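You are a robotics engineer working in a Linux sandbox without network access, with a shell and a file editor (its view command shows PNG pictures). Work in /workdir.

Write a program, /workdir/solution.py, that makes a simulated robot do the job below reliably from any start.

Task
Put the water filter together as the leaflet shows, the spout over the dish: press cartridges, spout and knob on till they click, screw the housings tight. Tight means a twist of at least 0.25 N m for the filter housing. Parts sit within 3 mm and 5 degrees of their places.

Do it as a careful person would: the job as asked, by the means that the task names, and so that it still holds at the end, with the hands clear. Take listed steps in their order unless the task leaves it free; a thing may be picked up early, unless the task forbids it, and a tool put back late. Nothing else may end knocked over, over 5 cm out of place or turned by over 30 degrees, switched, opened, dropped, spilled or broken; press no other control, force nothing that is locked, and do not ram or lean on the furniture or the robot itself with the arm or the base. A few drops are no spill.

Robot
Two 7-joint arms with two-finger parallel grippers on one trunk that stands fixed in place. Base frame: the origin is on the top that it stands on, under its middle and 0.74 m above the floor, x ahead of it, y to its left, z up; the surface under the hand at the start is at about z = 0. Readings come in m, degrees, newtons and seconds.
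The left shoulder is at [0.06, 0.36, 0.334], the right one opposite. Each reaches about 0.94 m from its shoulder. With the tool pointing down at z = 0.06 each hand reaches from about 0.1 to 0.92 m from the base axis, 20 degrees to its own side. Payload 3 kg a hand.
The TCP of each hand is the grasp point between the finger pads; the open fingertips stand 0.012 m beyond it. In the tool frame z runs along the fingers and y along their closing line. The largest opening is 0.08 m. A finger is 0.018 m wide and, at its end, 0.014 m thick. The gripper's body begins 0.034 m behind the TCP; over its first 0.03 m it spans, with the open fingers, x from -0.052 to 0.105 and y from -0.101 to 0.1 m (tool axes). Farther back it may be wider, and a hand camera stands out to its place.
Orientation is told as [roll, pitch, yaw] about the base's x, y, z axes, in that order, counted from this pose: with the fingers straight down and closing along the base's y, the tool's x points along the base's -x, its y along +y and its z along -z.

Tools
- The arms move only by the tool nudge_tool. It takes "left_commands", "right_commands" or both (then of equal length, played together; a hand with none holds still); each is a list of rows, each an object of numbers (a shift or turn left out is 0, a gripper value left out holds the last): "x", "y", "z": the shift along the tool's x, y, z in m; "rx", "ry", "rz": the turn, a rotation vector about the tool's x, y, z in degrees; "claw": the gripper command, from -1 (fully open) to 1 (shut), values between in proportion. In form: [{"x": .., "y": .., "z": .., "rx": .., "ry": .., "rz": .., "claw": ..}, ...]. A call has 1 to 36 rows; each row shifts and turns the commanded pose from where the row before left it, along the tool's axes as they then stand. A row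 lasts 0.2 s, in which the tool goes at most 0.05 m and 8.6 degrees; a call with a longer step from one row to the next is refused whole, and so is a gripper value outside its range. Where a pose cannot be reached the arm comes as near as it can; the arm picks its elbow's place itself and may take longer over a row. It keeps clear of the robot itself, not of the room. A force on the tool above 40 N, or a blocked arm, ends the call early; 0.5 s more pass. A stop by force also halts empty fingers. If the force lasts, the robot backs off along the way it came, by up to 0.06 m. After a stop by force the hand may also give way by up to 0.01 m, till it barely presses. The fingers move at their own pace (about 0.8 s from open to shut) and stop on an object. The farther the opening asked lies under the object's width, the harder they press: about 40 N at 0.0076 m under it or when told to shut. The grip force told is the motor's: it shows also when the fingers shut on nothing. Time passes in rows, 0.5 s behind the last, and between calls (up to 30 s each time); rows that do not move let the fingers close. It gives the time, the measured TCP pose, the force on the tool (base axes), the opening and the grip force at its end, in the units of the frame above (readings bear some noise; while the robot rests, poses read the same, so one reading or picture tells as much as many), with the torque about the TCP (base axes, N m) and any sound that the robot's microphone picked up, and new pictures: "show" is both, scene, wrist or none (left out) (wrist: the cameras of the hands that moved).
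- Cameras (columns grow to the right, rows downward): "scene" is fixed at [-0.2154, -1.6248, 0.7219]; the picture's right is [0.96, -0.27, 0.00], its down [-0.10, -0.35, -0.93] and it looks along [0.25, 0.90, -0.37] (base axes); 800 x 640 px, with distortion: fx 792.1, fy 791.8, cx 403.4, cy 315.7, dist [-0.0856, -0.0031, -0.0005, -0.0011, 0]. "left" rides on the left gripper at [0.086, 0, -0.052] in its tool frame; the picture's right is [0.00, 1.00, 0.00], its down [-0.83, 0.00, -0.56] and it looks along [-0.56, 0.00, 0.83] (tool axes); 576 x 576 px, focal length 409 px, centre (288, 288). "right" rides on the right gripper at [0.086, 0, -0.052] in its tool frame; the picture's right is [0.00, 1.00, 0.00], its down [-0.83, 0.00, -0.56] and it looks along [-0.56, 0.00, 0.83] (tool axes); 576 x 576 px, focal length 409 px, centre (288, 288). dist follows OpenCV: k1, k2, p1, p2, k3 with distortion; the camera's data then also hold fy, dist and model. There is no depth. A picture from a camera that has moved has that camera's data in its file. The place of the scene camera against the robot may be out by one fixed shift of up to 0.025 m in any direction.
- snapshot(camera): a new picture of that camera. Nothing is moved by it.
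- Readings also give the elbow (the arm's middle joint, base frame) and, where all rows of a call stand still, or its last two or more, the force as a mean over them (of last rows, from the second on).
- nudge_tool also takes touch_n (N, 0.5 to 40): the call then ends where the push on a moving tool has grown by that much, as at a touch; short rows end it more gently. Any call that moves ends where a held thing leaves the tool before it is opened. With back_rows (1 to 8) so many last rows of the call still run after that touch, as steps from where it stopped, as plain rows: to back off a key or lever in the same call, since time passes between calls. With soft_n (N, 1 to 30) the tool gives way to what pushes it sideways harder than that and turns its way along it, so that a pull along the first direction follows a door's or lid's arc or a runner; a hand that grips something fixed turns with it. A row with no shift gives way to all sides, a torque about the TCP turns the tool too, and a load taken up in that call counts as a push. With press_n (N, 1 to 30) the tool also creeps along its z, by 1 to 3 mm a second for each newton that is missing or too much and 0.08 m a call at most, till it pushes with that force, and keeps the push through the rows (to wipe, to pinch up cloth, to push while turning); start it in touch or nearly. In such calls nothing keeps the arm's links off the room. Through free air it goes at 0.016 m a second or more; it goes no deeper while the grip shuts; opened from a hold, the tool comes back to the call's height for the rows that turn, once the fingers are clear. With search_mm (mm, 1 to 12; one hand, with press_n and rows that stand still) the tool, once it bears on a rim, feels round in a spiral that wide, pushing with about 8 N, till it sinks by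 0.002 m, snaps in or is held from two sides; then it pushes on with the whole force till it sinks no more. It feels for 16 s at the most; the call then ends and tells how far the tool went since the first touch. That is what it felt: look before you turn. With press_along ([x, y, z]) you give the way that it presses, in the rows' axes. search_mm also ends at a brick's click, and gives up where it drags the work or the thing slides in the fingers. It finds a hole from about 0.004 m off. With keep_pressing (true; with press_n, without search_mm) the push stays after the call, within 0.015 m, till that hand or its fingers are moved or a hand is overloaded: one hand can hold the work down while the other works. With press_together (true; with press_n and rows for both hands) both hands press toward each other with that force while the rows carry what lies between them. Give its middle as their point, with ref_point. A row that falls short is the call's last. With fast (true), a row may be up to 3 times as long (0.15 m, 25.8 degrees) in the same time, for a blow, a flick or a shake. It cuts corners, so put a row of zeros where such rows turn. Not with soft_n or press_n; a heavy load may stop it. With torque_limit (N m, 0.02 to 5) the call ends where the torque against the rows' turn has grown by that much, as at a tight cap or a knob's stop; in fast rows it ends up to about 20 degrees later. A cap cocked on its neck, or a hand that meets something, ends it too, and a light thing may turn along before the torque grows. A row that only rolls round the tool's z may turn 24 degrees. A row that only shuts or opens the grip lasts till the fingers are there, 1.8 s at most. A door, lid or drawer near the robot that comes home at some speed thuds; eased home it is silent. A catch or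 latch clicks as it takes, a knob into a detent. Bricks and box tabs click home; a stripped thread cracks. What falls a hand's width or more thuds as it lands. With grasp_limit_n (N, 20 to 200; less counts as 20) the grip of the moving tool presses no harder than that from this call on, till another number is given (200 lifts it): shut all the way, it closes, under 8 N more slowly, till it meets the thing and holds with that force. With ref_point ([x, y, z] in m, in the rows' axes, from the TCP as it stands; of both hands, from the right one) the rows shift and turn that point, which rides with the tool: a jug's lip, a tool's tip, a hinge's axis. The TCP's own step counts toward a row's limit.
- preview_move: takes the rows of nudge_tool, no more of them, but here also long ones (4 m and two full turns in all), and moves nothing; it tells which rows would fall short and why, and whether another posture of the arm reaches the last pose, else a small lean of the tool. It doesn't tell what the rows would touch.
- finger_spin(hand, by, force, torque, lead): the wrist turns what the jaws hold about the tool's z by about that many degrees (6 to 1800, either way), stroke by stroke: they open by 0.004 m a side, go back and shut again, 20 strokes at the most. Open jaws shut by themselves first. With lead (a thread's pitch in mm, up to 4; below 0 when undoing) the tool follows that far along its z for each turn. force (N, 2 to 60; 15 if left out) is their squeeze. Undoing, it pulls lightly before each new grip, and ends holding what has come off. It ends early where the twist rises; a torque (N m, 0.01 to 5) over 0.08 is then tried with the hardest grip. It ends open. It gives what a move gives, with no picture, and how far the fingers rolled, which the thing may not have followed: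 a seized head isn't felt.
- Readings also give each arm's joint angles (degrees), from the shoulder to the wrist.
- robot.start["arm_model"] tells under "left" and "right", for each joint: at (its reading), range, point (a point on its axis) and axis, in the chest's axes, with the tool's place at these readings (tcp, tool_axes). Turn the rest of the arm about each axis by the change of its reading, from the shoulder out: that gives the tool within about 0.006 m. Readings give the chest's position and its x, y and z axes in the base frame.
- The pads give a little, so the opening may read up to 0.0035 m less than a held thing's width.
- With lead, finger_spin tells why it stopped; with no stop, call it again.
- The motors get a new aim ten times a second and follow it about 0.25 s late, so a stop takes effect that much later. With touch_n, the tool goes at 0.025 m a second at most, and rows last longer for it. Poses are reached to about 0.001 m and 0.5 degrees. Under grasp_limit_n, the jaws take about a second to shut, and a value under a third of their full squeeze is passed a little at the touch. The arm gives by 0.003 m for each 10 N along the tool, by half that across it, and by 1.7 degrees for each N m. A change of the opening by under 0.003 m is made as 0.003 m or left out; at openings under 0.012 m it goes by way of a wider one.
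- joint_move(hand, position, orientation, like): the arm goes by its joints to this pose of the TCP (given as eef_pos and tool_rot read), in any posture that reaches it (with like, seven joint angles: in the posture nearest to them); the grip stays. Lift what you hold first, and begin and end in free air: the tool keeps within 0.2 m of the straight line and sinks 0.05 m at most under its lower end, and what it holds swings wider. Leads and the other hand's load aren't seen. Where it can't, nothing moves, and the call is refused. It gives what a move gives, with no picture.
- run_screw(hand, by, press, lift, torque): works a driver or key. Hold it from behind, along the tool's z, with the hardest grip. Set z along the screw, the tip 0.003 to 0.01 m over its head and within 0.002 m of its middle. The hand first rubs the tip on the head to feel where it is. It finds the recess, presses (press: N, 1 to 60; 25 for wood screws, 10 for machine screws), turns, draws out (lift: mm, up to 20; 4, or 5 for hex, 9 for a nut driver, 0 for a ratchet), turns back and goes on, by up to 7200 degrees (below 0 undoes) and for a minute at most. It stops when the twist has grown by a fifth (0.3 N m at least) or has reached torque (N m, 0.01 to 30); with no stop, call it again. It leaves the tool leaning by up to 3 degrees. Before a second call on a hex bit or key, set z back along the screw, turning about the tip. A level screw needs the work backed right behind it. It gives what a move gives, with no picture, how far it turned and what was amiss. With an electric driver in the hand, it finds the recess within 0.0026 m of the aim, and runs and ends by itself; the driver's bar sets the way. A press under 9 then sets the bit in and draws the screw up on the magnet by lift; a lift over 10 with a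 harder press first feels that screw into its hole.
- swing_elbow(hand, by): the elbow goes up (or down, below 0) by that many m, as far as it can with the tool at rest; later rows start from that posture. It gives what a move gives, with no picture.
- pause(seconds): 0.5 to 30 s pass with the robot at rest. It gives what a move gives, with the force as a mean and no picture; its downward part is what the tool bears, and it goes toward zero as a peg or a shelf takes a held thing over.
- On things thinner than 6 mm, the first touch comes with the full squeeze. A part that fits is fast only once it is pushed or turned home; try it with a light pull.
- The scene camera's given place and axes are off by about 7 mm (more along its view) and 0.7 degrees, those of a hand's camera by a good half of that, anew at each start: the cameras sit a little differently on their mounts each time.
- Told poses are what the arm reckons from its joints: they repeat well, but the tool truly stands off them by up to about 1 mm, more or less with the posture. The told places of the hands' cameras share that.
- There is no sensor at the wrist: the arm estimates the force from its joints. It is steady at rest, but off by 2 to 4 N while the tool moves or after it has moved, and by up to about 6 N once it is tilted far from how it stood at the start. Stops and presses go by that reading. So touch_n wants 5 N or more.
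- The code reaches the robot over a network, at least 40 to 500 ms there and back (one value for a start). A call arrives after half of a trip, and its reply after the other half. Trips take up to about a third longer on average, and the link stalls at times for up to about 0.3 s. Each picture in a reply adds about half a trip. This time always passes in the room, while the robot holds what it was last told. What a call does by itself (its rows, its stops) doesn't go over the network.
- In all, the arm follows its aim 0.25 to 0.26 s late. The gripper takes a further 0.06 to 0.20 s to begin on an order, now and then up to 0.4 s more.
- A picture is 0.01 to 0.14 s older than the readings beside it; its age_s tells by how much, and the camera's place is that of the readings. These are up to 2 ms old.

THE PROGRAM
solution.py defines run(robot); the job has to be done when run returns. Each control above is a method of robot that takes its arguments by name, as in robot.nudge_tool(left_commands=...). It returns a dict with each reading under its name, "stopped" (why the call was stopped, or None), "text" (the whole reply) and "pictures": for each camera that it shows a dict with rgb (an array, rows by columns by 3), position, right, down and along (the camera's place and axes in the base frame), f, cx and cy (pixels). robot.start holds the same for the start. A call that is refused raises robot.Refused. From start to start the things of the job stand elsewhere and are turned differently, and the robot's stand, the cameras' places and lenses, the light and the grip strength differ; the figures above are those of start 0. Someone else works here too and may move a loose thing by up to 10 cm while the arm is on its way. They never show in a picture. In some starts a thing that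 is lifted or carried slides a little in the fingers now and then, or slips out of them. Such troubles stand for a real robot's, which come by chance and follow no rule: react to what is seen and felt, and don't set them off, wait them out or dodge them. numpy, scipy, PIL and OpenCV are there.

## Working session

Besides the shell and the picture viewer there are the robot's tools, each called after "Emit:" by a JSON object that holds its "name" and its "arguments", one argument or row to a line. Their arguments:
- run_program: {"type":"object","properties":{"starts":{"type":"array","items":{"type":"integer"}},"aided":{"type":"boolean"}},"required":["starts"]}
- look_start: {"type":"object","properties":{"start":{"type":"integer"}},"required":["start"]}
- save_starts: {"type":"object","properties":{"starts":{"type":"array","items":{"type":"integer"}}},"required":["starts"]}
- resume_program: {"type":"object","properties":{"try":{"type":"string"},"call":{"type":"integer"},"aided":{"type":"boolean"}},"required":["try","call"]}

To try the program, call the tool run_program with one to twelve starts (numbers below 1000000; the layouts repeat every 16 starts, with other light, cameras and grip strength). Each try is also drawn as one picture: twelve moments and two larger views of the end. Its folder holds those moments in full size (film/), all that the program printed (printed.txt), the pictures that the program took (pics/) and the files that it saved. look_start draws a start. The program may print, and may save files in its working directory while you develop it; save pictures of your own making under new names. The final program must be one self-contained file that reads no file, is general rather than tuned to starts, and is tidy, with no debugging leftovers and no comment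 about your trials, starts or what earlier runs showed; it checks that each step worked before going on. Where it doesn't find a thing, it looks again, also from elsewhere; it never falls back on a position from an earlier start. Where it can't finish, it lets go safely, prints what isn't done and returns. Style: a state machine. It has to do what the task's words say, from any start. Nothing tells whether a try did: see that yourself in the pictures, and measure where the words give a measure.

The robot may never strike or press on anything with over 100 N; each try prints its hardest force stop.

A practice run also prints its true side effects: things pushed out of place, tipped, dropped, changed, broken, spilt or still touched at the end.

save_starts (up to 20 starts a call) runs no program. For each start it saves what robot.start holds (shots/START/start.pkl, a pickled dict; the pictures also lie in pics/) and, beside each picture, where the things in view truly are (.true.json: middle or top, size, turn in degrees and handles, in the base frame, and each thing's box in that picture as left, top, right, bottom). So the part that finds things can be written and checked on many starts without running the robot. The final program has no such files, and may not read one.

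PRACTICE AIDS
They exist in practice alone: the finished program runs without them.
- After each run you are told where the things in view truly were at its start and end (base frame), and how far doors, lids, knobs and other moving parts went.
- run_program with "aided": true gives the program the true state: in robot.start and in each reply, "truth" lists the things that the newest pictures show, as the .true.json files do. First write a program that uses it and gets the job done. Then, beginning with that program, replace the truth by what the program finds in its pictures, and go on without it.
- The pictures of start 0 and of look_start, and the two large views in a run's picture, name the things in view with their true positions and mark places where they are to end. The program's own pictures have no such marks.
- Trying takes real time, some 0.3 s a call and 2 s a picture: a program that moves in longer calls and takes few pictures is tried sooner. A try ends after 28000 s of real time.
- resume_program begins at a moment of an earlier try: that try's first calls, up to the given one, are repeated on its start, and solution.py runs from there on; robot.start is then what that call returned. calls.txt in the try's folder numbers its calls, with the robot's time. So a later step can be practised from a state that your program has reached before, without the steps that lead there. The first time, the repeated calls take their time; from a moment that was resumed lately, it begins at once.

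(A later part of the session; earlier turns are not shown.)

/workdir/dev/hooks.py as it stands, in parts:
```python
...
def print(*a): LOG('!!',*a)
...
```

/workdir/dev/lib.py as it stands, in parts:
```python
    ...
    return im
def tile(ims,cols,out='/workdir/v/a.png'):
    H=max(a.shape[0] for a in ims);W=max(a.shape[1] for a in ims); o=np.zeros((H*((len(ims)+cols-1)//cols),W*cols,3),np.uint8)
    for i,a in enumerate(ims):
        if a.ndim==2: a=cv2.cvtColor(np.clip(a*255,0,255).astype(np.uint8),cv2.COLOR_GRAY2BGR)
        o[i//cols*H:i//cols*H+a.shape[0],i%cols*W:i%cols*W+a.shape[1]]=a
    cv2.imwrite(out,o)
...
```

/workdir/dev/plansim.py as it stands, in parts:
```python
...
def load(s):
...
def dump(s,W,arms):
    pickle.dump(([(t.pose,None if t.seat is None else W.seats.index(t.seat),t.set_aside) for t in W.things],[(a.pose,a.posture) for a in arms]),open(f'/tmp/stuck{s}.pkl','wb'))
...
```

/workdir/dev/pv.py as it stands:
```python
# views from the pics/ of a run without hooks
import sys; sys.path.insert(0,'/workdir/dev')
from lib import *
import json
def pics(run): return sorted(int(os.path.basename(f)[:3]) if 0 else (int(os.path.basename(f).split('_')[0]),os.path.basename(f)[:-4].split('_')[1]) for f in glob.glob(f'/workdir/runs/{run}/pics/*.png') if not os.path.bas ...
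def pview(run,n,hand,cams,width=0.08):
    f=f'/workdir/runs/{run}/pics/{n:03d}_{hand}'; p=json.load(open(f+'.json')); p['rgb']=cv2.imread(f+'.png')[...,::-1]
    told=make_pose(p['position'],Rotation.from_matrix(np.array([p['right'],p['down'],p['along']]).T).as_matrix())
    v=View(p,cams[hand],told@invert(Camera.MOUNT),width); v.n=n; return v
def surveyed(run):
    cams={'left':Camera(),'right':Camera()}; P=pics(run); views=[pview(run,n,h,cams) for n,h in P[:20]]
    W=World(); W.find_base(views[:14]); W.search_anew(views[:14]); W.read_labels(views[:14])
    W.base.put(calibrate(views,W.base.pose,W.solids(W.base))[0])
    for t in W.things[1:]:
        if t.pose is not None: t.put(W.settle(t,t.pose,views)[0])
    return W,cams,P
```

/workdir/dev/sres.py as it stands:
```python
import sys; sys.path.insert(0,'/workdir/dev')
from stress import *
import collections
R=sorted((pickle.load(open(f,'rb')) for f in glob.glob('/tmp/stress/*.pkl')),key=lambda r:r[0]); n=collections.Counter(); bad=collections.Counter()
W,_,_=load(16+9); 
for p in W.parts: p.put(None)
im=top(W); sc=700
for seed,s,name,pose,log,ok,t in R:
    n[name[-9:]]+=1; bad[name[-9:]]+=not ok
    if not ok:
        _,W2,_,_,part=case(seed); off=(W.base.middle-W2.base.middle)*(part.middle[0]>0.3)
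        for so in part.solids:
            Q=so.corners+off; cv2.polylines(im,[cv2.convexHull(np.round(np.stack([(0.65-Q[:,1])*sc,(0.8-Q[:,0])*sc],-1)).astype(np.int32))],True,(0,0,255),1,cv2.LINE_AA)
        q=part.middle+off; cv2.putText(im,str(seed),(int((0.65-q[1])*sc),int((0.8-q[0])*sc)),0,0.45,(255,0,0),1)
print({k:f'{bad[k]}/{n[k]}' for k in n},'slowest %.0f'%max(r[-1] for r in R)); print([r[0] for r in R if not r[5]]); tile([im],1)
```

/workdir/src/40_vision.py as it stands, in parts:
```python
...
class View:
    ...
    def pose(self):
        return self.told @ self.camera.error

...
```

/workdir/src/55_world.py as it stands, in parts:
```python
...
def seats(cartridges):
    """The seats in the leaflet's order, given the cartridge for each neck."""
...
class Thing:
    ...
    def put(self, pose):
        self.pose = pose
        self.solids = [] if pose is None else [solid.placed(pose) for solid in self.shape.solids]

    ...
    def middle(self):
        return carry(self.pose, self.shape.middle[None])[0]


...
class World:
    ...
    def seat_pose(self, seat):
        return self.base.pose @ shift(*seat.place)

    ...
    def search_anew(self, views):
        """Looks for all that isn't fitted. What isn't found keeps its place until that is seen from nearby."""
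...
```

```bash
cd /workdir && cat > dev/last.py <<'E'
# contact sheet of the last wrist pictures of a run: last.py run [count]
import sys,glob,os,cv2,numpy as np
ims=[]
for r in sys.argv[2:]:
    P=sorted(glob.glob(f'/workdir/runs/{r}/pics/*.png'),key=lambda f:int(os.path.basename(f).split('_')[0]))
    for f in P[-int(sys.argv[1]):]:
        im=cv2.resize(cv2.imread(f),(400,400),interpolation=cv2.INTER_AREA); cv2.putText(im,r[-3:]+' '+os.path.basename(f)[:-4],(5,25),0,0.7,(0,0,255),2); ims.append(im)
while len(ims)%3: ims.append(np.zeros_like(ims[0]))
cv2.imwrite('/workdir/v/a.png',np.vstack([np.hstack(ims[i:i+3]) for i in range(0,len(ims),3)]))
E
python3 dev/last.py 3 067_start303 067_start296 067_start298; cat dev/lib.py | head -30; cat dev/hooks.py; grep -n "LEAFLET" src/45_shapes.py src/40_vision.py src/50_finding.py
```

```text
import sys,glob,os
sys.path.insert(0,'/workdir/dev')
from data import *
for f in sorted(glob.glob('/workdir/src/*.py')): exec(compile(open(f).read().replace('        part.put(found)\n','        self.debug=[(best,found)]; part.put(found)\n'),f,'exec'))
def tool_of(st,h): return make_pose(st[h+'_eef_pos'],Rotation.from_euler('xyz',st[h+'_tool_rot'],degrees=True).as_matrix())@TOOL_DOWN
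def views_of(shots,cams=None):
    cams=cams or {'left':Camera(),'right':Camera()}; out=[]
    for sh in shots:
        h,p=next(iter(sh['pictures'].items())); v=View(p,cams[h],tool_of(sh['state'],h),sh['state'][h+'_width']); v.hand=h; out.append(v)
    return out,cams
def crop(v,c,half,scale,pts=(),cols=((0,0,255),(0,255,255),(0,255,0),(255,0,255))):
    u=v.project(np.array([c],float))[0]; M=np.array([[-scale,0,(u[0]+half)*scale],[0,-scale,(u[1]+half)*scale]])
    im=cv2.warpAffine(v.rgb[...,::-1].copy(),M,(int(2*half*scale),)*2,flags=cv2.INTER_CUBIC)
    for P,col in zip(pts,cols):
        if len(P):
            for q in v.project(P)@M[:,:2].T+M[:,2]:
                if np.abs(q).max()<1e4: cv2.circle(im,tuple(np.round(q*16).astype(int)),10,col,-1,cv2.LINE_AA,4)
    return im
def tile(ims,cols,out='/workdir/v/a.png'):
    H=max(a.shape[0] for a in ims);W=max(a.shape[1] for a in ims); o=np.zeros((H*((len(ims)+cols-1)//cols),W*cols,3),np.uint8)
    for i,a in enumerate(ims):
        if a.ndim==2: a=cv2.cvtColor(np.clip(a*255,0,255).astype(np.uint8),cv2.COLOR_GRAY2BGR)
        o[i//cols*H:i//cols*H+a.shape[0],i%cols*W:i%cols*W+a.shape[1]]=a
    cv2.imwrite(out,o)
def calibrated(s):
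    import pickle
    cal=pickle.load(open('/workdir/dev/cal.pkl','rb'))
    shots,start,truth=survey(s); views,cams=views_of(shots)
    for h in cams: cams[h].error=cal[s][1][h]; cams[h].calibrated=True
    return views,cal[s][0],truth,start,shots
# ---- development hooks ----
import pickle, time, traceback, builtins
_log=open('log.txt','w'); _J={'n':0,'clock':0,'calls':0,'truth':None,'state':''}
def LOG(*a): _log.write(' '.join(str(x) for x in a)+'\n'); _log.flush()
def mm(v): return '('+' '.join('%.1f'%x for x in np.ravel(v)*1000)+')'
np.set_printoptions(suppress=True)
MOST_SETBACKS=20
def print(*a): LOG('!!',*a)
_read=Arm.read
def read(self,reply):
    _J['clock']=reply.get('clock',0); t=reply.get('text','')
    if reply.get('stopped') and 'as much as was asked' not in reply['stopped']: LOG('   stopped:',reply['stopped'][:160])
    if 'heard' in t: LOG('   '+t[t.index('heard'):].split('\n')[0][:80])
    _J['last']=reply
    return _read(self,reply)
Arm.read=read
def look(self):
    r=self.robot.snapshot(camera=self.hand); p=r['pictures'][self.hand]; v=View(p,self.camera,self.pose,self.width); v.n=_J['n']=_J['n']+1
    job=_J['job']; T=r.get('truth'); _J['truth']=T['things'] if isinstance(T,dict) else T
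    pickle.dump(dict(pic={**p,'rgb':cv2.imencode('.png',np.asarray(p['rgb'],np.uint8))[1]},hand=self.hand,tool=self.pose,width=self.width,error=self.camera.error,state=_J['state'],
        things=[t.pose for t in job.world.things],seats=[None if t.seat is None else job.world.seats.index(t.seat) for t in job.world.things],hold=job.hold,place=job.place,
        part=job.plan and job.world.things.index(job.plan.part),truth=_J['truth'],arms=[(a.pose,a.posture) for a in job.arms]),open('view%03d.pkl'%v.n,'wb'))
    return v
Arm.look=look
_fit=fit
def fit(shape,pose,views,solids,freedom,frame=None,search=0.006):
    out,sup=_fit(shape,pose,views,solids,freedom,frame,search)
    if _J['state']=='align':
        F=np.eye(4) if frame is None else frame; c=lambda P: carry(P,shape.middle[None])[0]; tr=''
        if _J['truth'] and shape is not BASE:
            t=min(_J['truth'],key=lambda t: length(np.array(t['centre'])-c(out))); tr='truth-fit '+mm(np.array(t['centre'])-c(out))
        if shape is not BASE or sup<0.6 or length(c(out)-c(pose))>0.0008: LOG('   v%s fit %s d%s rot%s sup %.2f'%(views[0].n if views else '-',shape.name[:5],mm((c(out)-c(pose))@F[:3,:3]),np.degrees(Rotation.from_matrix(F[:3,:3].T@out[:3,:3]@pose[:3,:3].T@F[:3,:3]).as_rotvec()).round().astype(int),sup),tr)
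    return out,sup
def _wrap(cls,name,after):
    f=getattr(cls,name)
    def g(self,*a,**k):
        r=f(self,*a,**k); after(self,r,*a,**k); return r
    setattr(cls,name,g)
_wrap(Arm,'feel',lambda s,r,pose,*a,**k: LOG('   feel off',mm(origin(s.pose)-origin(pose))) if _J['state']!='approach' and not (_J['state'] in('fit','set_down') and pose[2,3]-_J['job'].goal[2,3]>0.015) or r>0.002 else None)
_wrap(Arm,'press',lambda s,r,f,**k: LOG('   press',f,k or '','h %.1f'%(1000*_J['job'].height()),_J['last']['text'].partition('since the first')[2].split('\n')[0] if k else ''))
_wrap(Arm,"grip",lambda s,r,w,*a: LOG('   width %.4f'%s.width) if w==0 else None)
_wrap(Arm,'hop',lambda s,r,q: LOG('   hop err' if np.abs(s.posture-q).max()<0.1 else '!! hop off',np.degrees(np.abs(s.posture-q)).max().round()))
_hop=Arm.hop
def _h(s,q):
    try: _hop(s,q)
    except s.robot.Refused: LOG('   hop refused',s.hand,np.degrees(s.posture).round(),np.degrees(q).round(),origin(s.pose).round(2),origin(s.chain.tool(q)).round(2)); raise
Arm.hop=_h
_wrap(World,'orient',lambda s,r,p,v: LOG('   orient %s %.2f'%(p.shape.name[:5],r)) if p.shape not in(RING,SPOUT) and r<1 and (len(v)==1 or abs(r)<1) else None)
_wrap(Arm,'twist',lambda s,r,*a: LOG('   screwed',a,r,'h %.1f'%(1000*_J['job'].height()),[l for l in _J['last']['text'].split('\n') if 'roll' in l or 'twist' in l][:1]))
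def _settled(s,r,thing,pose,views,state='check'):
    if _J['state']!=state: return
    c=lambda P: carry(P,thing.shape.middle[None])[0]; tr=''
    if _J['truth']: tr='truth-fit '+mm(min((np.array(t['centre'])-c(r[0]) for t in _J['truth']),key=length))
    LOG('   v%d %s d%s turn %.0f sup %.2f'%(views[0].n,state[:5],mm(c(r[0])-c(pose)),np.degrees(np.arccos(np.clip(r[0][:3,2]@pose[:3,2],-1,1))),r[1]),tr)
def _seatfit(s,r,thing,pose,views,freedom=None,*a,**k):
    if freedom is ON_A_SEAT and (_J['state'] in('check','review') and thing.shape is not SPOUT or r[1]>0.55):
        LOG('   v%d seatfit %s %s d%s turn %.1f s %.2f'%(views[0].n if views else 0,_J['state'],thing.shape.name[:5],mm(origin(r[0])-origin(pose)),np.degrees(length(turn_between(pose,r[0]))),r[1]))
_wrap(World,'fit',_seatfit)
_wrap(World,'settle',_settled); _wrap(World,'refit',lambda *a: _settled(*a,'approach'))
def _plan(s,p):
    if p is None: return LOG('NO PLAN')
    d='%s %s at %s'%(p.arm.hand,p.part.shape.name,p.part.middle.round(3))
    if isinstance(p,Tamp): LOG('PLAN %.0fs tamp'%_J['clock'],d)
    elif isinstance(p,Push): LOG('PLAN %.0fs push'%_J['clock'],d,p.offset.round(3),p.tool[:3,2].round(2))
    else: LOG('PLAN %.0fs'%_J['clock'],d,'grip z%.0f tilt %.0f'%(p.grip.tool[2,3]*1000,math.degrees(math.acos(np.clip(-p.grip.tool[2,2],-1,1)))),'-> seat' if p.target.seat else '-> up' if upright(p.target.places[0]) else '-> lie')
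_wrap(Planner,'next_plan',_plan)
def _surveyed(s,r):
    LOG('SURVEYED',[x.shape.name[:5] for x in s.world.seats[3:6]],'missing',[t.shape.name for t in s.world.things if t.pose is None],'base',None if s.world.base.pose is None else mm(origin(s.world.base.pose)),[mm(origin(a.camera.error)) for a in s.arms])
_wrap(Job,'survey',_surveyed)
def _sb(s,r,trouble,state):
    if not isinstance(trouble,(str,Halt,s.robot.Refused)): LOG(traceback.format_exc()); builtins.print('ERROR',repr(trouble)[:100]); s.setbacks+=10
    if s.arm and _J['state']!='check': LOG('   (v%d in %s)'%(s.arm.look().n,_J['state']))
_wrap(Job,'setback',_sb)
def in_reach(self,poses,*onward):
    marks=np.unique(np.linspace(0,len(poses)-1,24).round().astype(int)); P=np.array([*poses[marks],*onward])
    t=self.robot.preview_move(**{f"{self.hand}_commands":self.rows(P)})['text']
    if 'every row is in reach' in t: return True
    _J['pv']=_J.get('pv',0)+1; pickle.dump((self.hand,self.posture,P,t),open('preview%d.pkl'%_J['pv'],'wb'))
    LOG('   preview',_J['pv'],'of',len(P),t[:230].replace('\n',' ')); return False
Arm.in_reach=in_reach
for _s in State:
    if _s is not State.END:
        def _mk(name,f):
            def g(self):
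                _J['state']=name
                if name in('recover','look_again','leave','survey'): LOG(name.upper())
                return f(self)
            return g
        setattr(Job,_s.name.lower(),_mk(_s.name.lower(),getattr(Job,_s.name.lower())))
def run(robot):
    _J['job']=job=Job(robot); t=time.time(); pickle.dump({k:v for k,v in robot.start.items() if k!='pictures'},open('start.pkl','wb'))
    try: job.run()
    except Exception: LOG(traceback.format_exc()); builtins.print('CRASH',traceback.format_exc()[-300:])
    builtins.print('setbacks',job.setbacks,'open',len(job.world.open_seats()))
    LOG('END clock %.0f real %.0f'%(_J['clock'],time.time()-t))
src/45_shapes.py:195:LEAFLET = Fixture(
```

View /workdir/v/a.png

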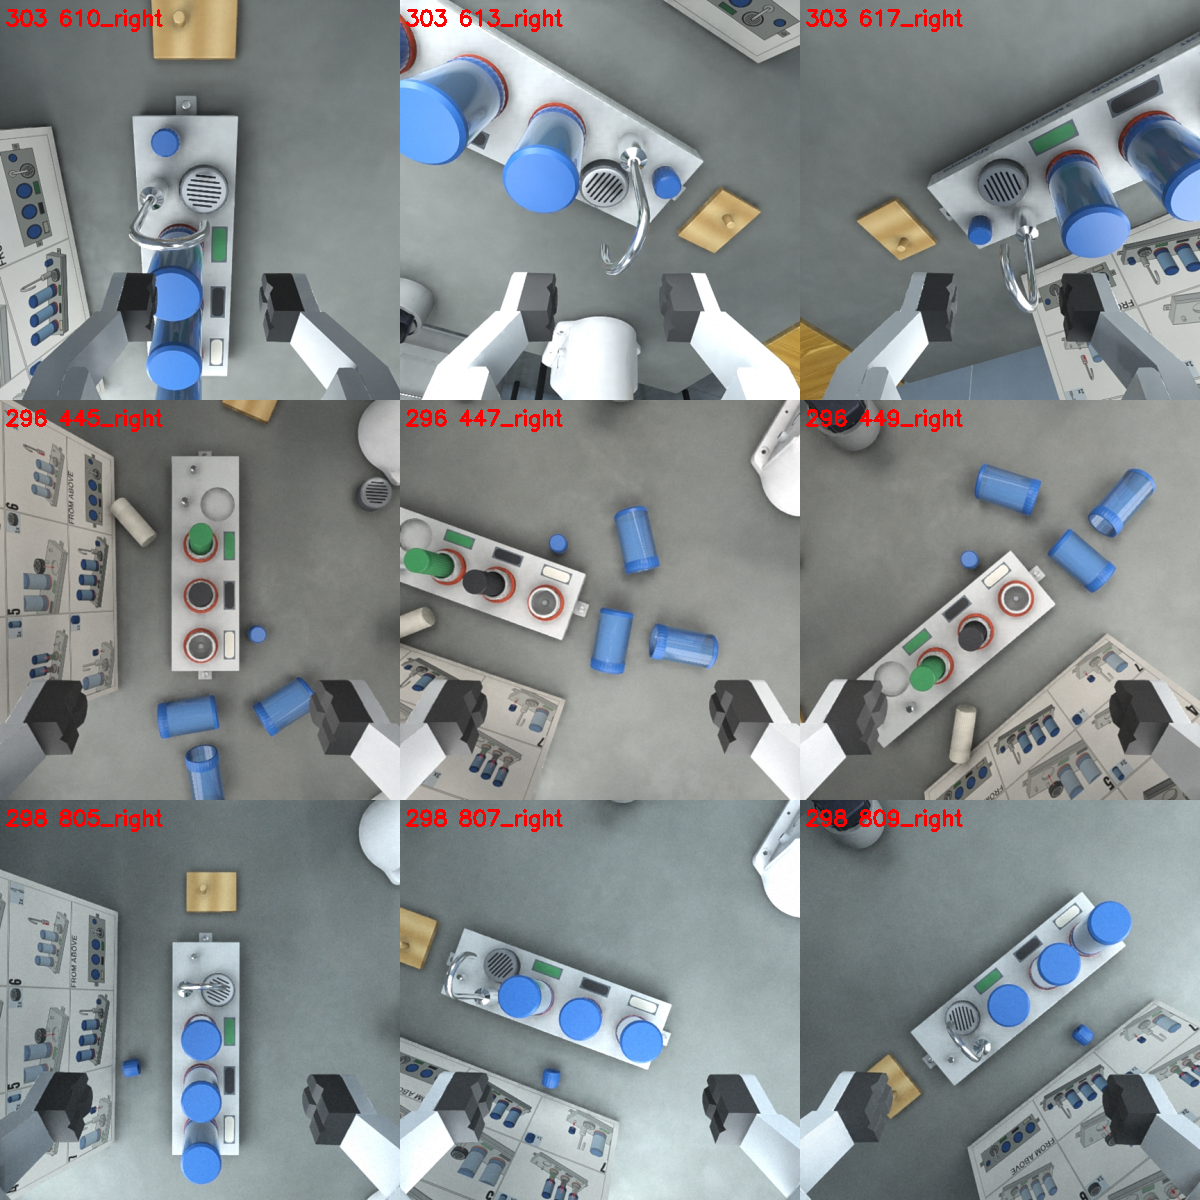

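```bash
cd /workdir && sed -n 60,153p src/60_arm.py && sed -n 150,214p src/45_shapes.py && cat > /tmp/rec.py <<'E'
import sys; sys.path.insert(0,'/workdir/dev')
from pv import *
import pickle
run=sys.argv[1]
W,cams,P=surveyed(run)
first=[t.pose for t in W.things]
views=[pview(run,n,h,cams) for n,h in P[-18:]]
fitted={'067_start296':[(0,0),(1,1),(2,2),(8,4),(9,5)],'067_start298':[(0,0),(1,1),(2,2),(7,3),(8,4),(9,5),(3,6),(4,7),(5,8),(10,9),(11,10)]}[run]
print([p.shape.name for p in W.parts],[s.shape.name for s in W.seats])
for i,k in fitted: W.parts[i].seat=W.seats[k]; W.parts[i].put(W.seat_pose(W.seats[k]))
W.search_anew(views)
for t in W.things: print(t.shape.name,t.seat is not None,None if t.pose is None else (t.middle.round(3),t.pose[:3,2].round(2)))
pickle.dump((first,[t.pose for t in W.things],[None if t.seat is None else W.seats.index(t.seat) for t in W.things],{h:c.error for h,c in cams.items()}),open(f'/workdir/dev/w{run[-3:]}.pkl','wb'))
E
(python3 /tmp/rec.py 067_start296 > /tmp/r296.txt 2>&1 &  python3 /tmp/rec.py 067_start298 > /tmp/r298.txt 2>&1; wait); cat /tmp/r296.txt /tmp/r298.txt; nproc
```

```text
            self.clicked = heard.rfind("snap") > heard.rfind("pop")
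        return reply

    @property
    def parked(self):
        return length(origin(self.pose) - origin(self.park)) < 0.05

    def easiest(self, pose):
        postures = self.chain.solve(pose)
        return postures[self.chain.strain(postures).argmin()]

    def link_balls(self, postures):
        frames = self.chain.frames(postures)
        return np.concatenate([carry_balls(frames[..., i, :, :], balls * [1, 1 if i % 2 else -self.side, 1, 1])
                               for i, balls in LINK_BALLS.items()], -2)

    def rows(self, poses):
        steps = invert(np.concatenate([self.pose[None], poses[:-1]])) @ poses
        numbers = np.hstack([origin(steps), np.degrees(turn_between(np.eye(4), steps))])
        return [dict(zip(("x", "y", "z", "rx", "ry", "rz"), row)) for row in numbers.tolist()]

    def nudge(self, rows, **options):
        return self.read(self.robot.nudge_tool(**{f"{self.hand}_commands": rows}, **options))

    def in_reach(self, poses, *onward):
        """Asks the robot whether the arm can follow the poses without meeting its own body."""
        marks = np.unique(np.linspace(0, len(poses) - 1, 24).round().astype(int))
        reply = self.robot.preview_move(**{f"{self.hand}_commands": self.rows(np.array([*poses[marks], *onward]))})
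        return "every row is in reach" in reply["text"]

    def travel(self, poses, step=BRISK, exactly=True):
        rows = self.rows(polyline([self.pose, *poses], step, 8.4)) + [{}, {}]
        for first in range(0, len(rows), 36):
            reply = self.nudge(rows[first:first + 36])
            if reply["stopped"]:
                raise Halt(reply["stopped"])
        if exactly and differ(self.pose, poses[-1], 0.012, 3.5):
            raise Halt("the arm fell short")

    def go(self, pose, step=0.03):
        self.travel(line(self.pose, pose, step))

    def rise(self, height):
        self.go(moved(self.pose, height * UP))

    def follow(self, route, *onward, step=BRISK):
        """Takes the route, after making sure that the arm can go on to the poses behind it."""
        for leg in route.legs:
            last = leg is route.legs[-1]
            if last and route.hop is not None:
                stages = math.ceil(np.abs(route.hop - self.posture).max())
                for posture in np.linspace(self.posture, route.hop, stages + 1)[1:]:
                    self.hop(posture)
            if not self.in_reach(leg, *onward * last):
                raise Halt("the way is out of reach")
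            self.travel(leg, step)

    def hop(self, posture):
        """Changes to another posture, high above the table."""
        pose = self.chain.tool(posture)
        angles = Rotation.from_matrix((pose @ TOOL_DOWN)[:3, :3]).as_euler("xyz", degrees=True)
        reply = self.robot.joint_move(hand=self.hand, position=origin(pose).tolist(), orientation=angles.tolist(),
                                      like=self.chain.readings(posture).tolist())
        if self.read(reply)["stopped"]:
            raise Halt(reply["stopped"])

    def feel(self, pose, step=0.01, force=7):
        """Moves to the pose or until the hand meets something. Returns how far it fell short."""
        step = max(step, length(origin(pose) - origin(self.pose)) / 30)
        self.nudge(self.rows(line(self.pose, pose, step)), touch_n=force)
        return float(length(origin(pose) - origin(self.pose)))

    def press(self, force, **options):
        """Presses straight down, then takes most of the strain off the arm again."""
        self.nudge([{}] * 8, press_n=force, press_along=(-UP @ self.pose[:3, :3]).tolist(), **options)
        if not options:
            self.nudge(self.rows(moved(self.pose, 0.0002 * force * UP)[None]))

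    def twist(self, degrees, torque):
        """Turns a housing along its thread. Returns how far, and whether it stopped at that torque."""
        lead = math.copysign(3, degrees)
        text = self.read(self.robot.finger_spin(hand=self.hand, by=degrees, force=15, torque=torque, lead=lead))["text"]
        return float(text.partition("fingers rolled:")[2].split()[0]), "rose to the torque" in text

    def grip(self, width, seconds=0.2):
        """Opens or shuts the fingers, and waits so long."""
        self.nudge([{"claw": float(np.clip(1 - width / 0.04, -1, 1))}] + [{}] * round(seconds / 0.2))

    def holds(self, width):
        return self.width > 0.002 and abs(self.width - width) < 0.0045

    def look(self):
        picture = self.robot.snapshot(camera=self.hand)["pictures"][self.hand]
        return View(picture, self.camera, self.pose, self.width)
        self.balls = np.vstack([self.collar.balls, np.insert(self.tube[0][::3], 3, self.gauge, 1)])

    def spine(self, step):
        """The tube's middle line, with a corner every so many degrees of the hook."""
        hook = origin(self.loop @ turn(1, -np.arange(0, 181, step)) @ shift(0.028))
        return np.vstack([[0, 0, 0.04], hook, hook[-1] - 0.01 * UP])

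    def probes(self, lie):
        points, along = (column[::3] for column in self.tube)
        across = np.cross(along, [0, 1, 0]) if lie[2, 2] < 0.5 else np.array([0, 1, 0])
        collar = np.array([(x, 0, z) for x in (-0.007, 0.007) for z in (0.005, 0.015, 0.025, 0.035)])
        outside = [points + 0.013 * across, points - 0.013 * across, collar * [3.2, 1, 1]]
        return carry(lie, np.vstack([points, collar])), carry(lie, np.vstack(outside))

    def outline(self, eye):
        points, along = self.tube
        across = unit(np.cross(along, eye - points)) * self.gauge
        clear = np.abs((unit(eye - points) * along).sum(1)) < 0.93
        flanks = [((points + side * across)[clear], -side * along[clear]) for side in (1, -1)]
        points, along = joined([self.collar.outline(eye)] + flanks)
        shown = ~np.any([solid.hides(eye, points, 0.02) for solid in self.solids], 0)
        return points[shown], along[shown]


def on_leaflet(*spots):
    """Points of the leaflet's slanted face, given across it and up it."""
    return [(up * 0.5, across, up * 0.866) for across, up in spots]


BASE = Fixture(
    "base", "white",
    [box((-0.058, 0.058), (-0.185, 0.185), (0, DECK)), box((-0.013, 0.013), (-0.208, 0.208), (0, 0.007)),
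     post(*SPOUT_POST, DECK, 0.0503, 0.006), post(*KNOB_POST, DECK, 0.044, 0.005)]
    + [post(*neck, DECK, NECK_TOP, 0.0235) for neck in NECKS],
    range(-60, 61, 2),
    [trace(rectangle(0, 0, DECK, 0.058, 0.185), 0.008), trace(circle(*RECESS, DECK, 0.0293, 72), 0.006)]
    + [trace(rectangle(*label, DECK, 0.0097, 0.025), 0.006) for label in LABELS]
    + [trace(circle(*neck, NECK_TOP, 0.020, 72), 0.005) for neck in NECKS],
    [trace(rectangle(0, 0, DECK, 0.05, 0.177), 0.03)], [trace(rectangle(0, 0, DECK, 0.07, 0.2), 0.03)])
DECK_TOP = box((-0.054, 0.054), (-0.181, 0.181), (DECK - 0.001, DECK))
DECK_MARKS = [post(*RECESS, 0.022, DECK, 0.031)] + [
    box((x - 0.011, x + 0.011), (y - 0.026, y + 0.026), (DECK - 0.001, DECK)) for x, y in LABELS]
RULES = ([trace(on_leaflet((-0.202, up), (0.202, up)), 0.012, False) for up in (0.001, 0.010, 0.097, 0.185)]
         + [trace(on_leaflet((y, 0.010), (y, 0.185)), 0.012, False)
            for y in (-0.21, -0.202, -0.0675, 0.0675, 0.202, 0.21)])
LEAFLET = Fixture(
    "leaflet", "busy", [Solid([(x, y, z) for y in (-0.21, 0.21) for x, z in ((0, 0), (0.153, 0.265), (0.193, 0))])],
    range(-45, 46, 1), RULES, RULES + [trace(on_leaflet((-0.19, 0.045), (0.19, 0.045)), 0.012, False)],
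    [trace([(-0.014, -0.21, 0), (-0.014, 0.21, 0)], 0.012, False)]
    + [trace(on_leaflet((y, 0), (y, 0.15)), 0.012, False) for y in (-0.225, 0.225)])
REST = Fixture(
    "spout rest", "wood",
    [box((-0.045, 0.045), (-0.035, 0.035), (0, 0.01)), box((-0.022, 0.022), (-0.006, 0.006), (0, 0.028))],
    range(0, 180, 6), [trace(rectangle(0, 0, 0.009, 0.045, 0.035), 0.005)],
    [trace(rectangle(0, 0, 0.01, 0.04, 0.03), 0.01)], [trace(rectangle(0, 0, 0.01, 0.051, 0.041), 0.01)])

RING = Round("seal ring", "red", [(0.0249, 0), (0.0293, 0), (0.0293, 0.008), (0.0249, 0.008), (0.0249, 0)], rolls=False)
CARTRIDGES = [Round(f"{colour} cartridge", colour, chamfered(0.0171, 0.085, 0.0008, 0.0006),
                    seams=[(0.0167, 0.0004), (0.0167, 0.0847)]) for colour in ("white", "black", "green")]
HOUSING = Round("housing", "blue", chamfered(0.0282, 0.098, 0.0001, 0.0022), seams=[(0.028, 0.016), (0.028, 0.09)])
DISH = Round("dish", "busy", chamfered(0.028, 0.02, 0.001, 0.001), plate=0.025)
DISH.lies.append((DISH.flipped, [0]))  # Of its plain underside, only the rim stands out.
GRILLE = Grille(DISH)
KNOB = Round("knob", "blue", chamfered(0.0145, 0.026, 0.0002, 0.002))
SPOUT = Spout()
['seal ring', 'seal ring', 'seal ring', 'housing', 'housing', 'housing', 'knob', 'white cartridge', 'black cartridge', 'green cartridge', 'dish', 'spout'] ['seal ring', 'seal ring', 'seal ring', 'white cartridge', 'black cartridge', 'green cartridge', 'housing', 'housing', 'housing', 'dish', 'spout', 'knob']
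base False (array([ 0.41 , -0.12 ,  0.026]), array([ 0., -0.,  1.]))
leaflet False (array([ 0.668, -0.104,  0.133]), array([0., 0., 1.]))
spout rest False (array([ 0.324, -0.426,  0.014]), array([0., 0., 1.]))
seal ring True (array([0.418, 0.02 , 0.034]), array([ 0., -0.,  1.]))
seal ring True (array([ 0.418, -0.065,  0.034]), array([ 0., -0.,  1.]))
seal ring True (array([ 0.418, -0.15 ,  0.034]), array([ 0., -0.,  1.]))
housing False (array([0.439, 0.142, 0.028]), array([-0.99, -0.17, -0.  ]))
housing False (array([0.272, 0.125, 0.028]), array([-0.85, -0.53, -0.  ]))
housing False (array([0.41 , 0.255, 0.028]), array([-0.16,  0.99, -0.  ]))
knob False (array([0.318, 0.003, 0.013]), array([ 0., -0.,  1.]))
white cartridge False (array([ 0.536, -0.194,  0.017]), array([-0.66,  0.75, -0.  ]))
black cartridge True (array([ 0.418, -0.065,  0.072]), array([ 0., -0.,  1.]))
green cartridge True (array([ 0.418, -0.15 ,  0.072]), array([ 0., -0.,  1.]))
dish False (array([ 0.109, -0.246,  0.01 ]), array([0., 0., 1.]))
spout False (array([ 0.393, -0.521,  0.008]), array([-1.  ,  0.  , -0.06]))
['seal ring', 'seal ring', 'seal ring', 'housing', 'housing', 'housing', 'knob', 'white cartridge', 'black cartridge', 'green cartridge', 'dish', 'spout'] ['seal ring', 'seal ring', 'seal ring', 'white cartridge', 'black cartridge', 'green cartridge', 'housing', 'housing', 'housing', 'dish', 'spout', 'knob']
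base False (array([0.41 , 0.031, 0.026]), array([ 0., -0.,  1.]))
leaflet False (array([ 0.671, -0.01 ,  0.133]), array([ 0., -0.,  1.]))
spout rest False (array([ 0.401, -0.249,  0.014]), array([-0.,  0.,  1.]))
seal ring True (array([0.418, 0.171, 0.034]), array([ 0., -0.,  1.]))
seal ring True (array([0.418, 0.086, 0.034]), array([ 0., -0.,  1.]))
seal ring True (array([0.418, 0.001, 0.034]), array([ 0., -0.,  1.]))
housing True (array([0.418, 0.171, 0.087]), array([ 0., -0.,  1.]))
housing True (array([0.418, 0.086, 0.087]), array([ 0., -0.,  1.]))
housing True (array([0.418, 0.001, 0.087]), array([ 0., -0.,  1.]))
knob False (array([0.543, 0.068, 0.014]), array([0.98, 0.18, 0.  ]))
white cartridge True (array([0.418, 0.171, 0.072]), array([ 0., -0.,  1.]))
black cartridge True (array([0.418, 0.086, 0.072]), array([ 0., -0.,  1.]))
green cartridge True (array([0.418, 0.001, 0.072]), array([ 0., -0.,  1.]))
dish True (array([ 0.389, -0.071,  0.032]), array([ 0., -0.,  1.]))
spout True (array([ 0.421, -0.071,  0.105]), array([ 0., -0.,  1.]))
2
```

Emit:
{"name": "save_starts", "arguments": {
  "starts": [296,298]
}}

```text
shots/296: start.pkl, pics/000_scene.true.json, pics/000_right.true.json, pics/000_left.true.json
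shots/298: start.pkl, pics/000_scene.true.json, pics/000_right.true.json, pics/000_left.true.json
```

```bash
cd /workdir && cat > dev/seq.py <<'E'
# contact sheet of wrist pictures of a run: seq.py run first last [step] [size]
import sys,glob,os,cv2,numpy as np
r=sys.argv[1]; a,b=int(sys.argv[2]),int(sys.argv[3]); st=int(sys.argv[4]) if len(sys.argv)>4 else 1; S=int(sys.argv[5]) if len(sys.argv)>5 else 200
P=sorted(glob.glob(f'/workdir/runs/{r}/pics/*.png'),key=lambda f:int(os.path.basename(f).split('_')[0]))[3:]
print(len(P)); ims=[]
for i in list(range(len(P)))[a:b:st]:
    im=cv2.resize(cv2.imread(P[i]),(S,S),interpolation=cv2.INTER_AREA); cv2.putText(im,f'{i} '+os.path.basename(P[i])[:5],(3,16),0,0.55,(0,0,255),2); ims.append(im)
n=1200//S
while len(ims)%n: ims.append(np.zeros_like(ims[0]))
cv2.imwrite('/workdir/v/a.png',np.vstack([np.hstack(ims[i:i+n]) for i in range(0,len(ims),n)]))
E
python3 dev/seq.py 067_start298 -78 -54
```

```text
155
```

View /workdir/v/a.png

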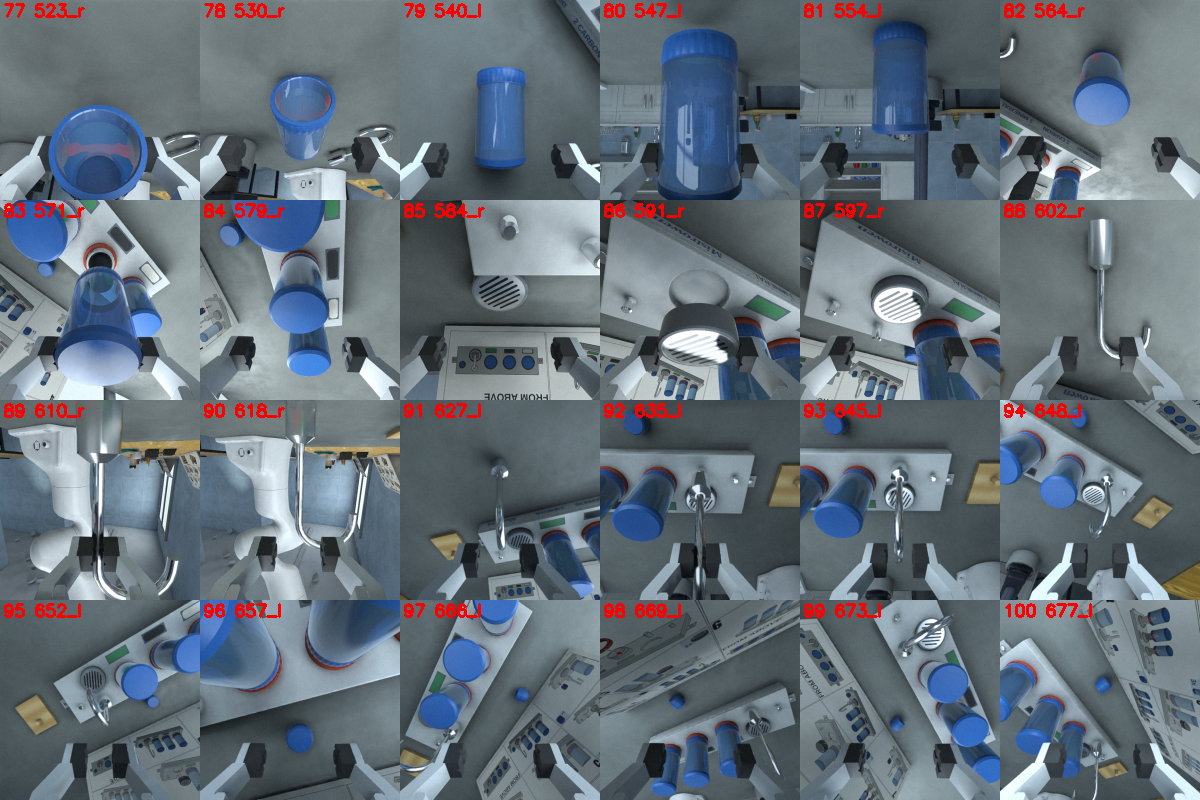

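```bash
cd /workdir && python3 dev/seq.py 067_start296 27 45; cat dev/stress.py dev/st.sh; python3 - <<'E'
import pickle,numpy as np
f,p,k,c=pickle.load(open('/workdir/dev/w296.pkl','rb'))
for i in (1,10,11): print(f[i][:3,3].round(3),f[i][:3,2].round(2),f[i][:3,0].round(2))
E
```

```text
107
# stress.py first last [shape prefix] : single loose part at a random place; results -> /tmp/stress/<seed>.pkl
import sys,os; sys.path.insert(0,'/workdir/dev')
from plansim import *
os.makedirs('/tmp/stress',exist_ok=True)
def case(seed):
    rng=np.random.default_rng(seed); s=16+rng.integers(16); W,arms,P=load(s)
    k=[1,4,7,9,10,11,10,4,7,10][seed%10]; seat=W.seats[k]
    for p in W.parts: p.put(None)
    for st in W.seats[:k]:
        p=[p for p in W.parts if p.shape is st.shape and p.seat is None][0]; p.seat=st; p.put(W.seat_pose(st))
    part=[p for p in W.parts if p.shape is seat.shape and p.seat is None][0]; sh=part.shape
    while True:
        lies=[l for l,_ in sh.lies]; u=rng.random()
        if sh is SPOUT: lie=lies[0] if u<0.45 else lies[1] if u<0.9 else lies[2]
        elif sh is RING: lie=lies[0]
        elif sh in(DISH,KNOB): lie=lies[0] if u<0.7 else sh.flipped if u<0.85 else lies[1] if sh is KNOB else lies[0]
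        else: lie=lies[1] if u<0.9 else lies[0] if u<0.95 else sh.flipped
        pose=turn(2,rng.uniform(0,360))@lie
        pose=moved(pose,(np.array([rng.uniform(0.04,0.62),W.base.middle[1]+rng.uniform(-0.48,0.48),0])-carry(pose,sh.middle[None])[0])*[1,1,0])
        if clearance(W.solids(part),carry_balls(pose,sh.balls)).min()>0.001: break
    part.put(pose); return s,W,arms,P,part
if __name__=='__main__':
    seeds=eval(sys.argv[1])
    for seed in seeds:
        s,W,arms,P,part=case(seed); pose=part.pose; t=time.time(); log=sim(s,given=(W,arms,P),until=part)
        pickle.dump((seed,s,part.shape.name,pose,log,part.seat is not None,time.time()-t),open(f'/tmp/stress/{seed}.pkl','wb'))
cd /workdir; (OMP_NUM_THREADS=1 python3 dev/stress.py "list($1)[0::2]" & OMP_NUM_THREADS=1 python3 dev/stress.py "list($1)[1::2]"; wait); python3 dev/sres.py
[ 0.571 -0.107  0.   ] [0. 0. 1.] [ 1.    0.01 -0.  ]
[ 0.501 -0.081  0.017] [-0.17  0.99  0.  ] [-0.  0. -1.]
[0.492 0.031 0.017] [-0.18  0.98  0.  ] [-0.  0. -1.]
```

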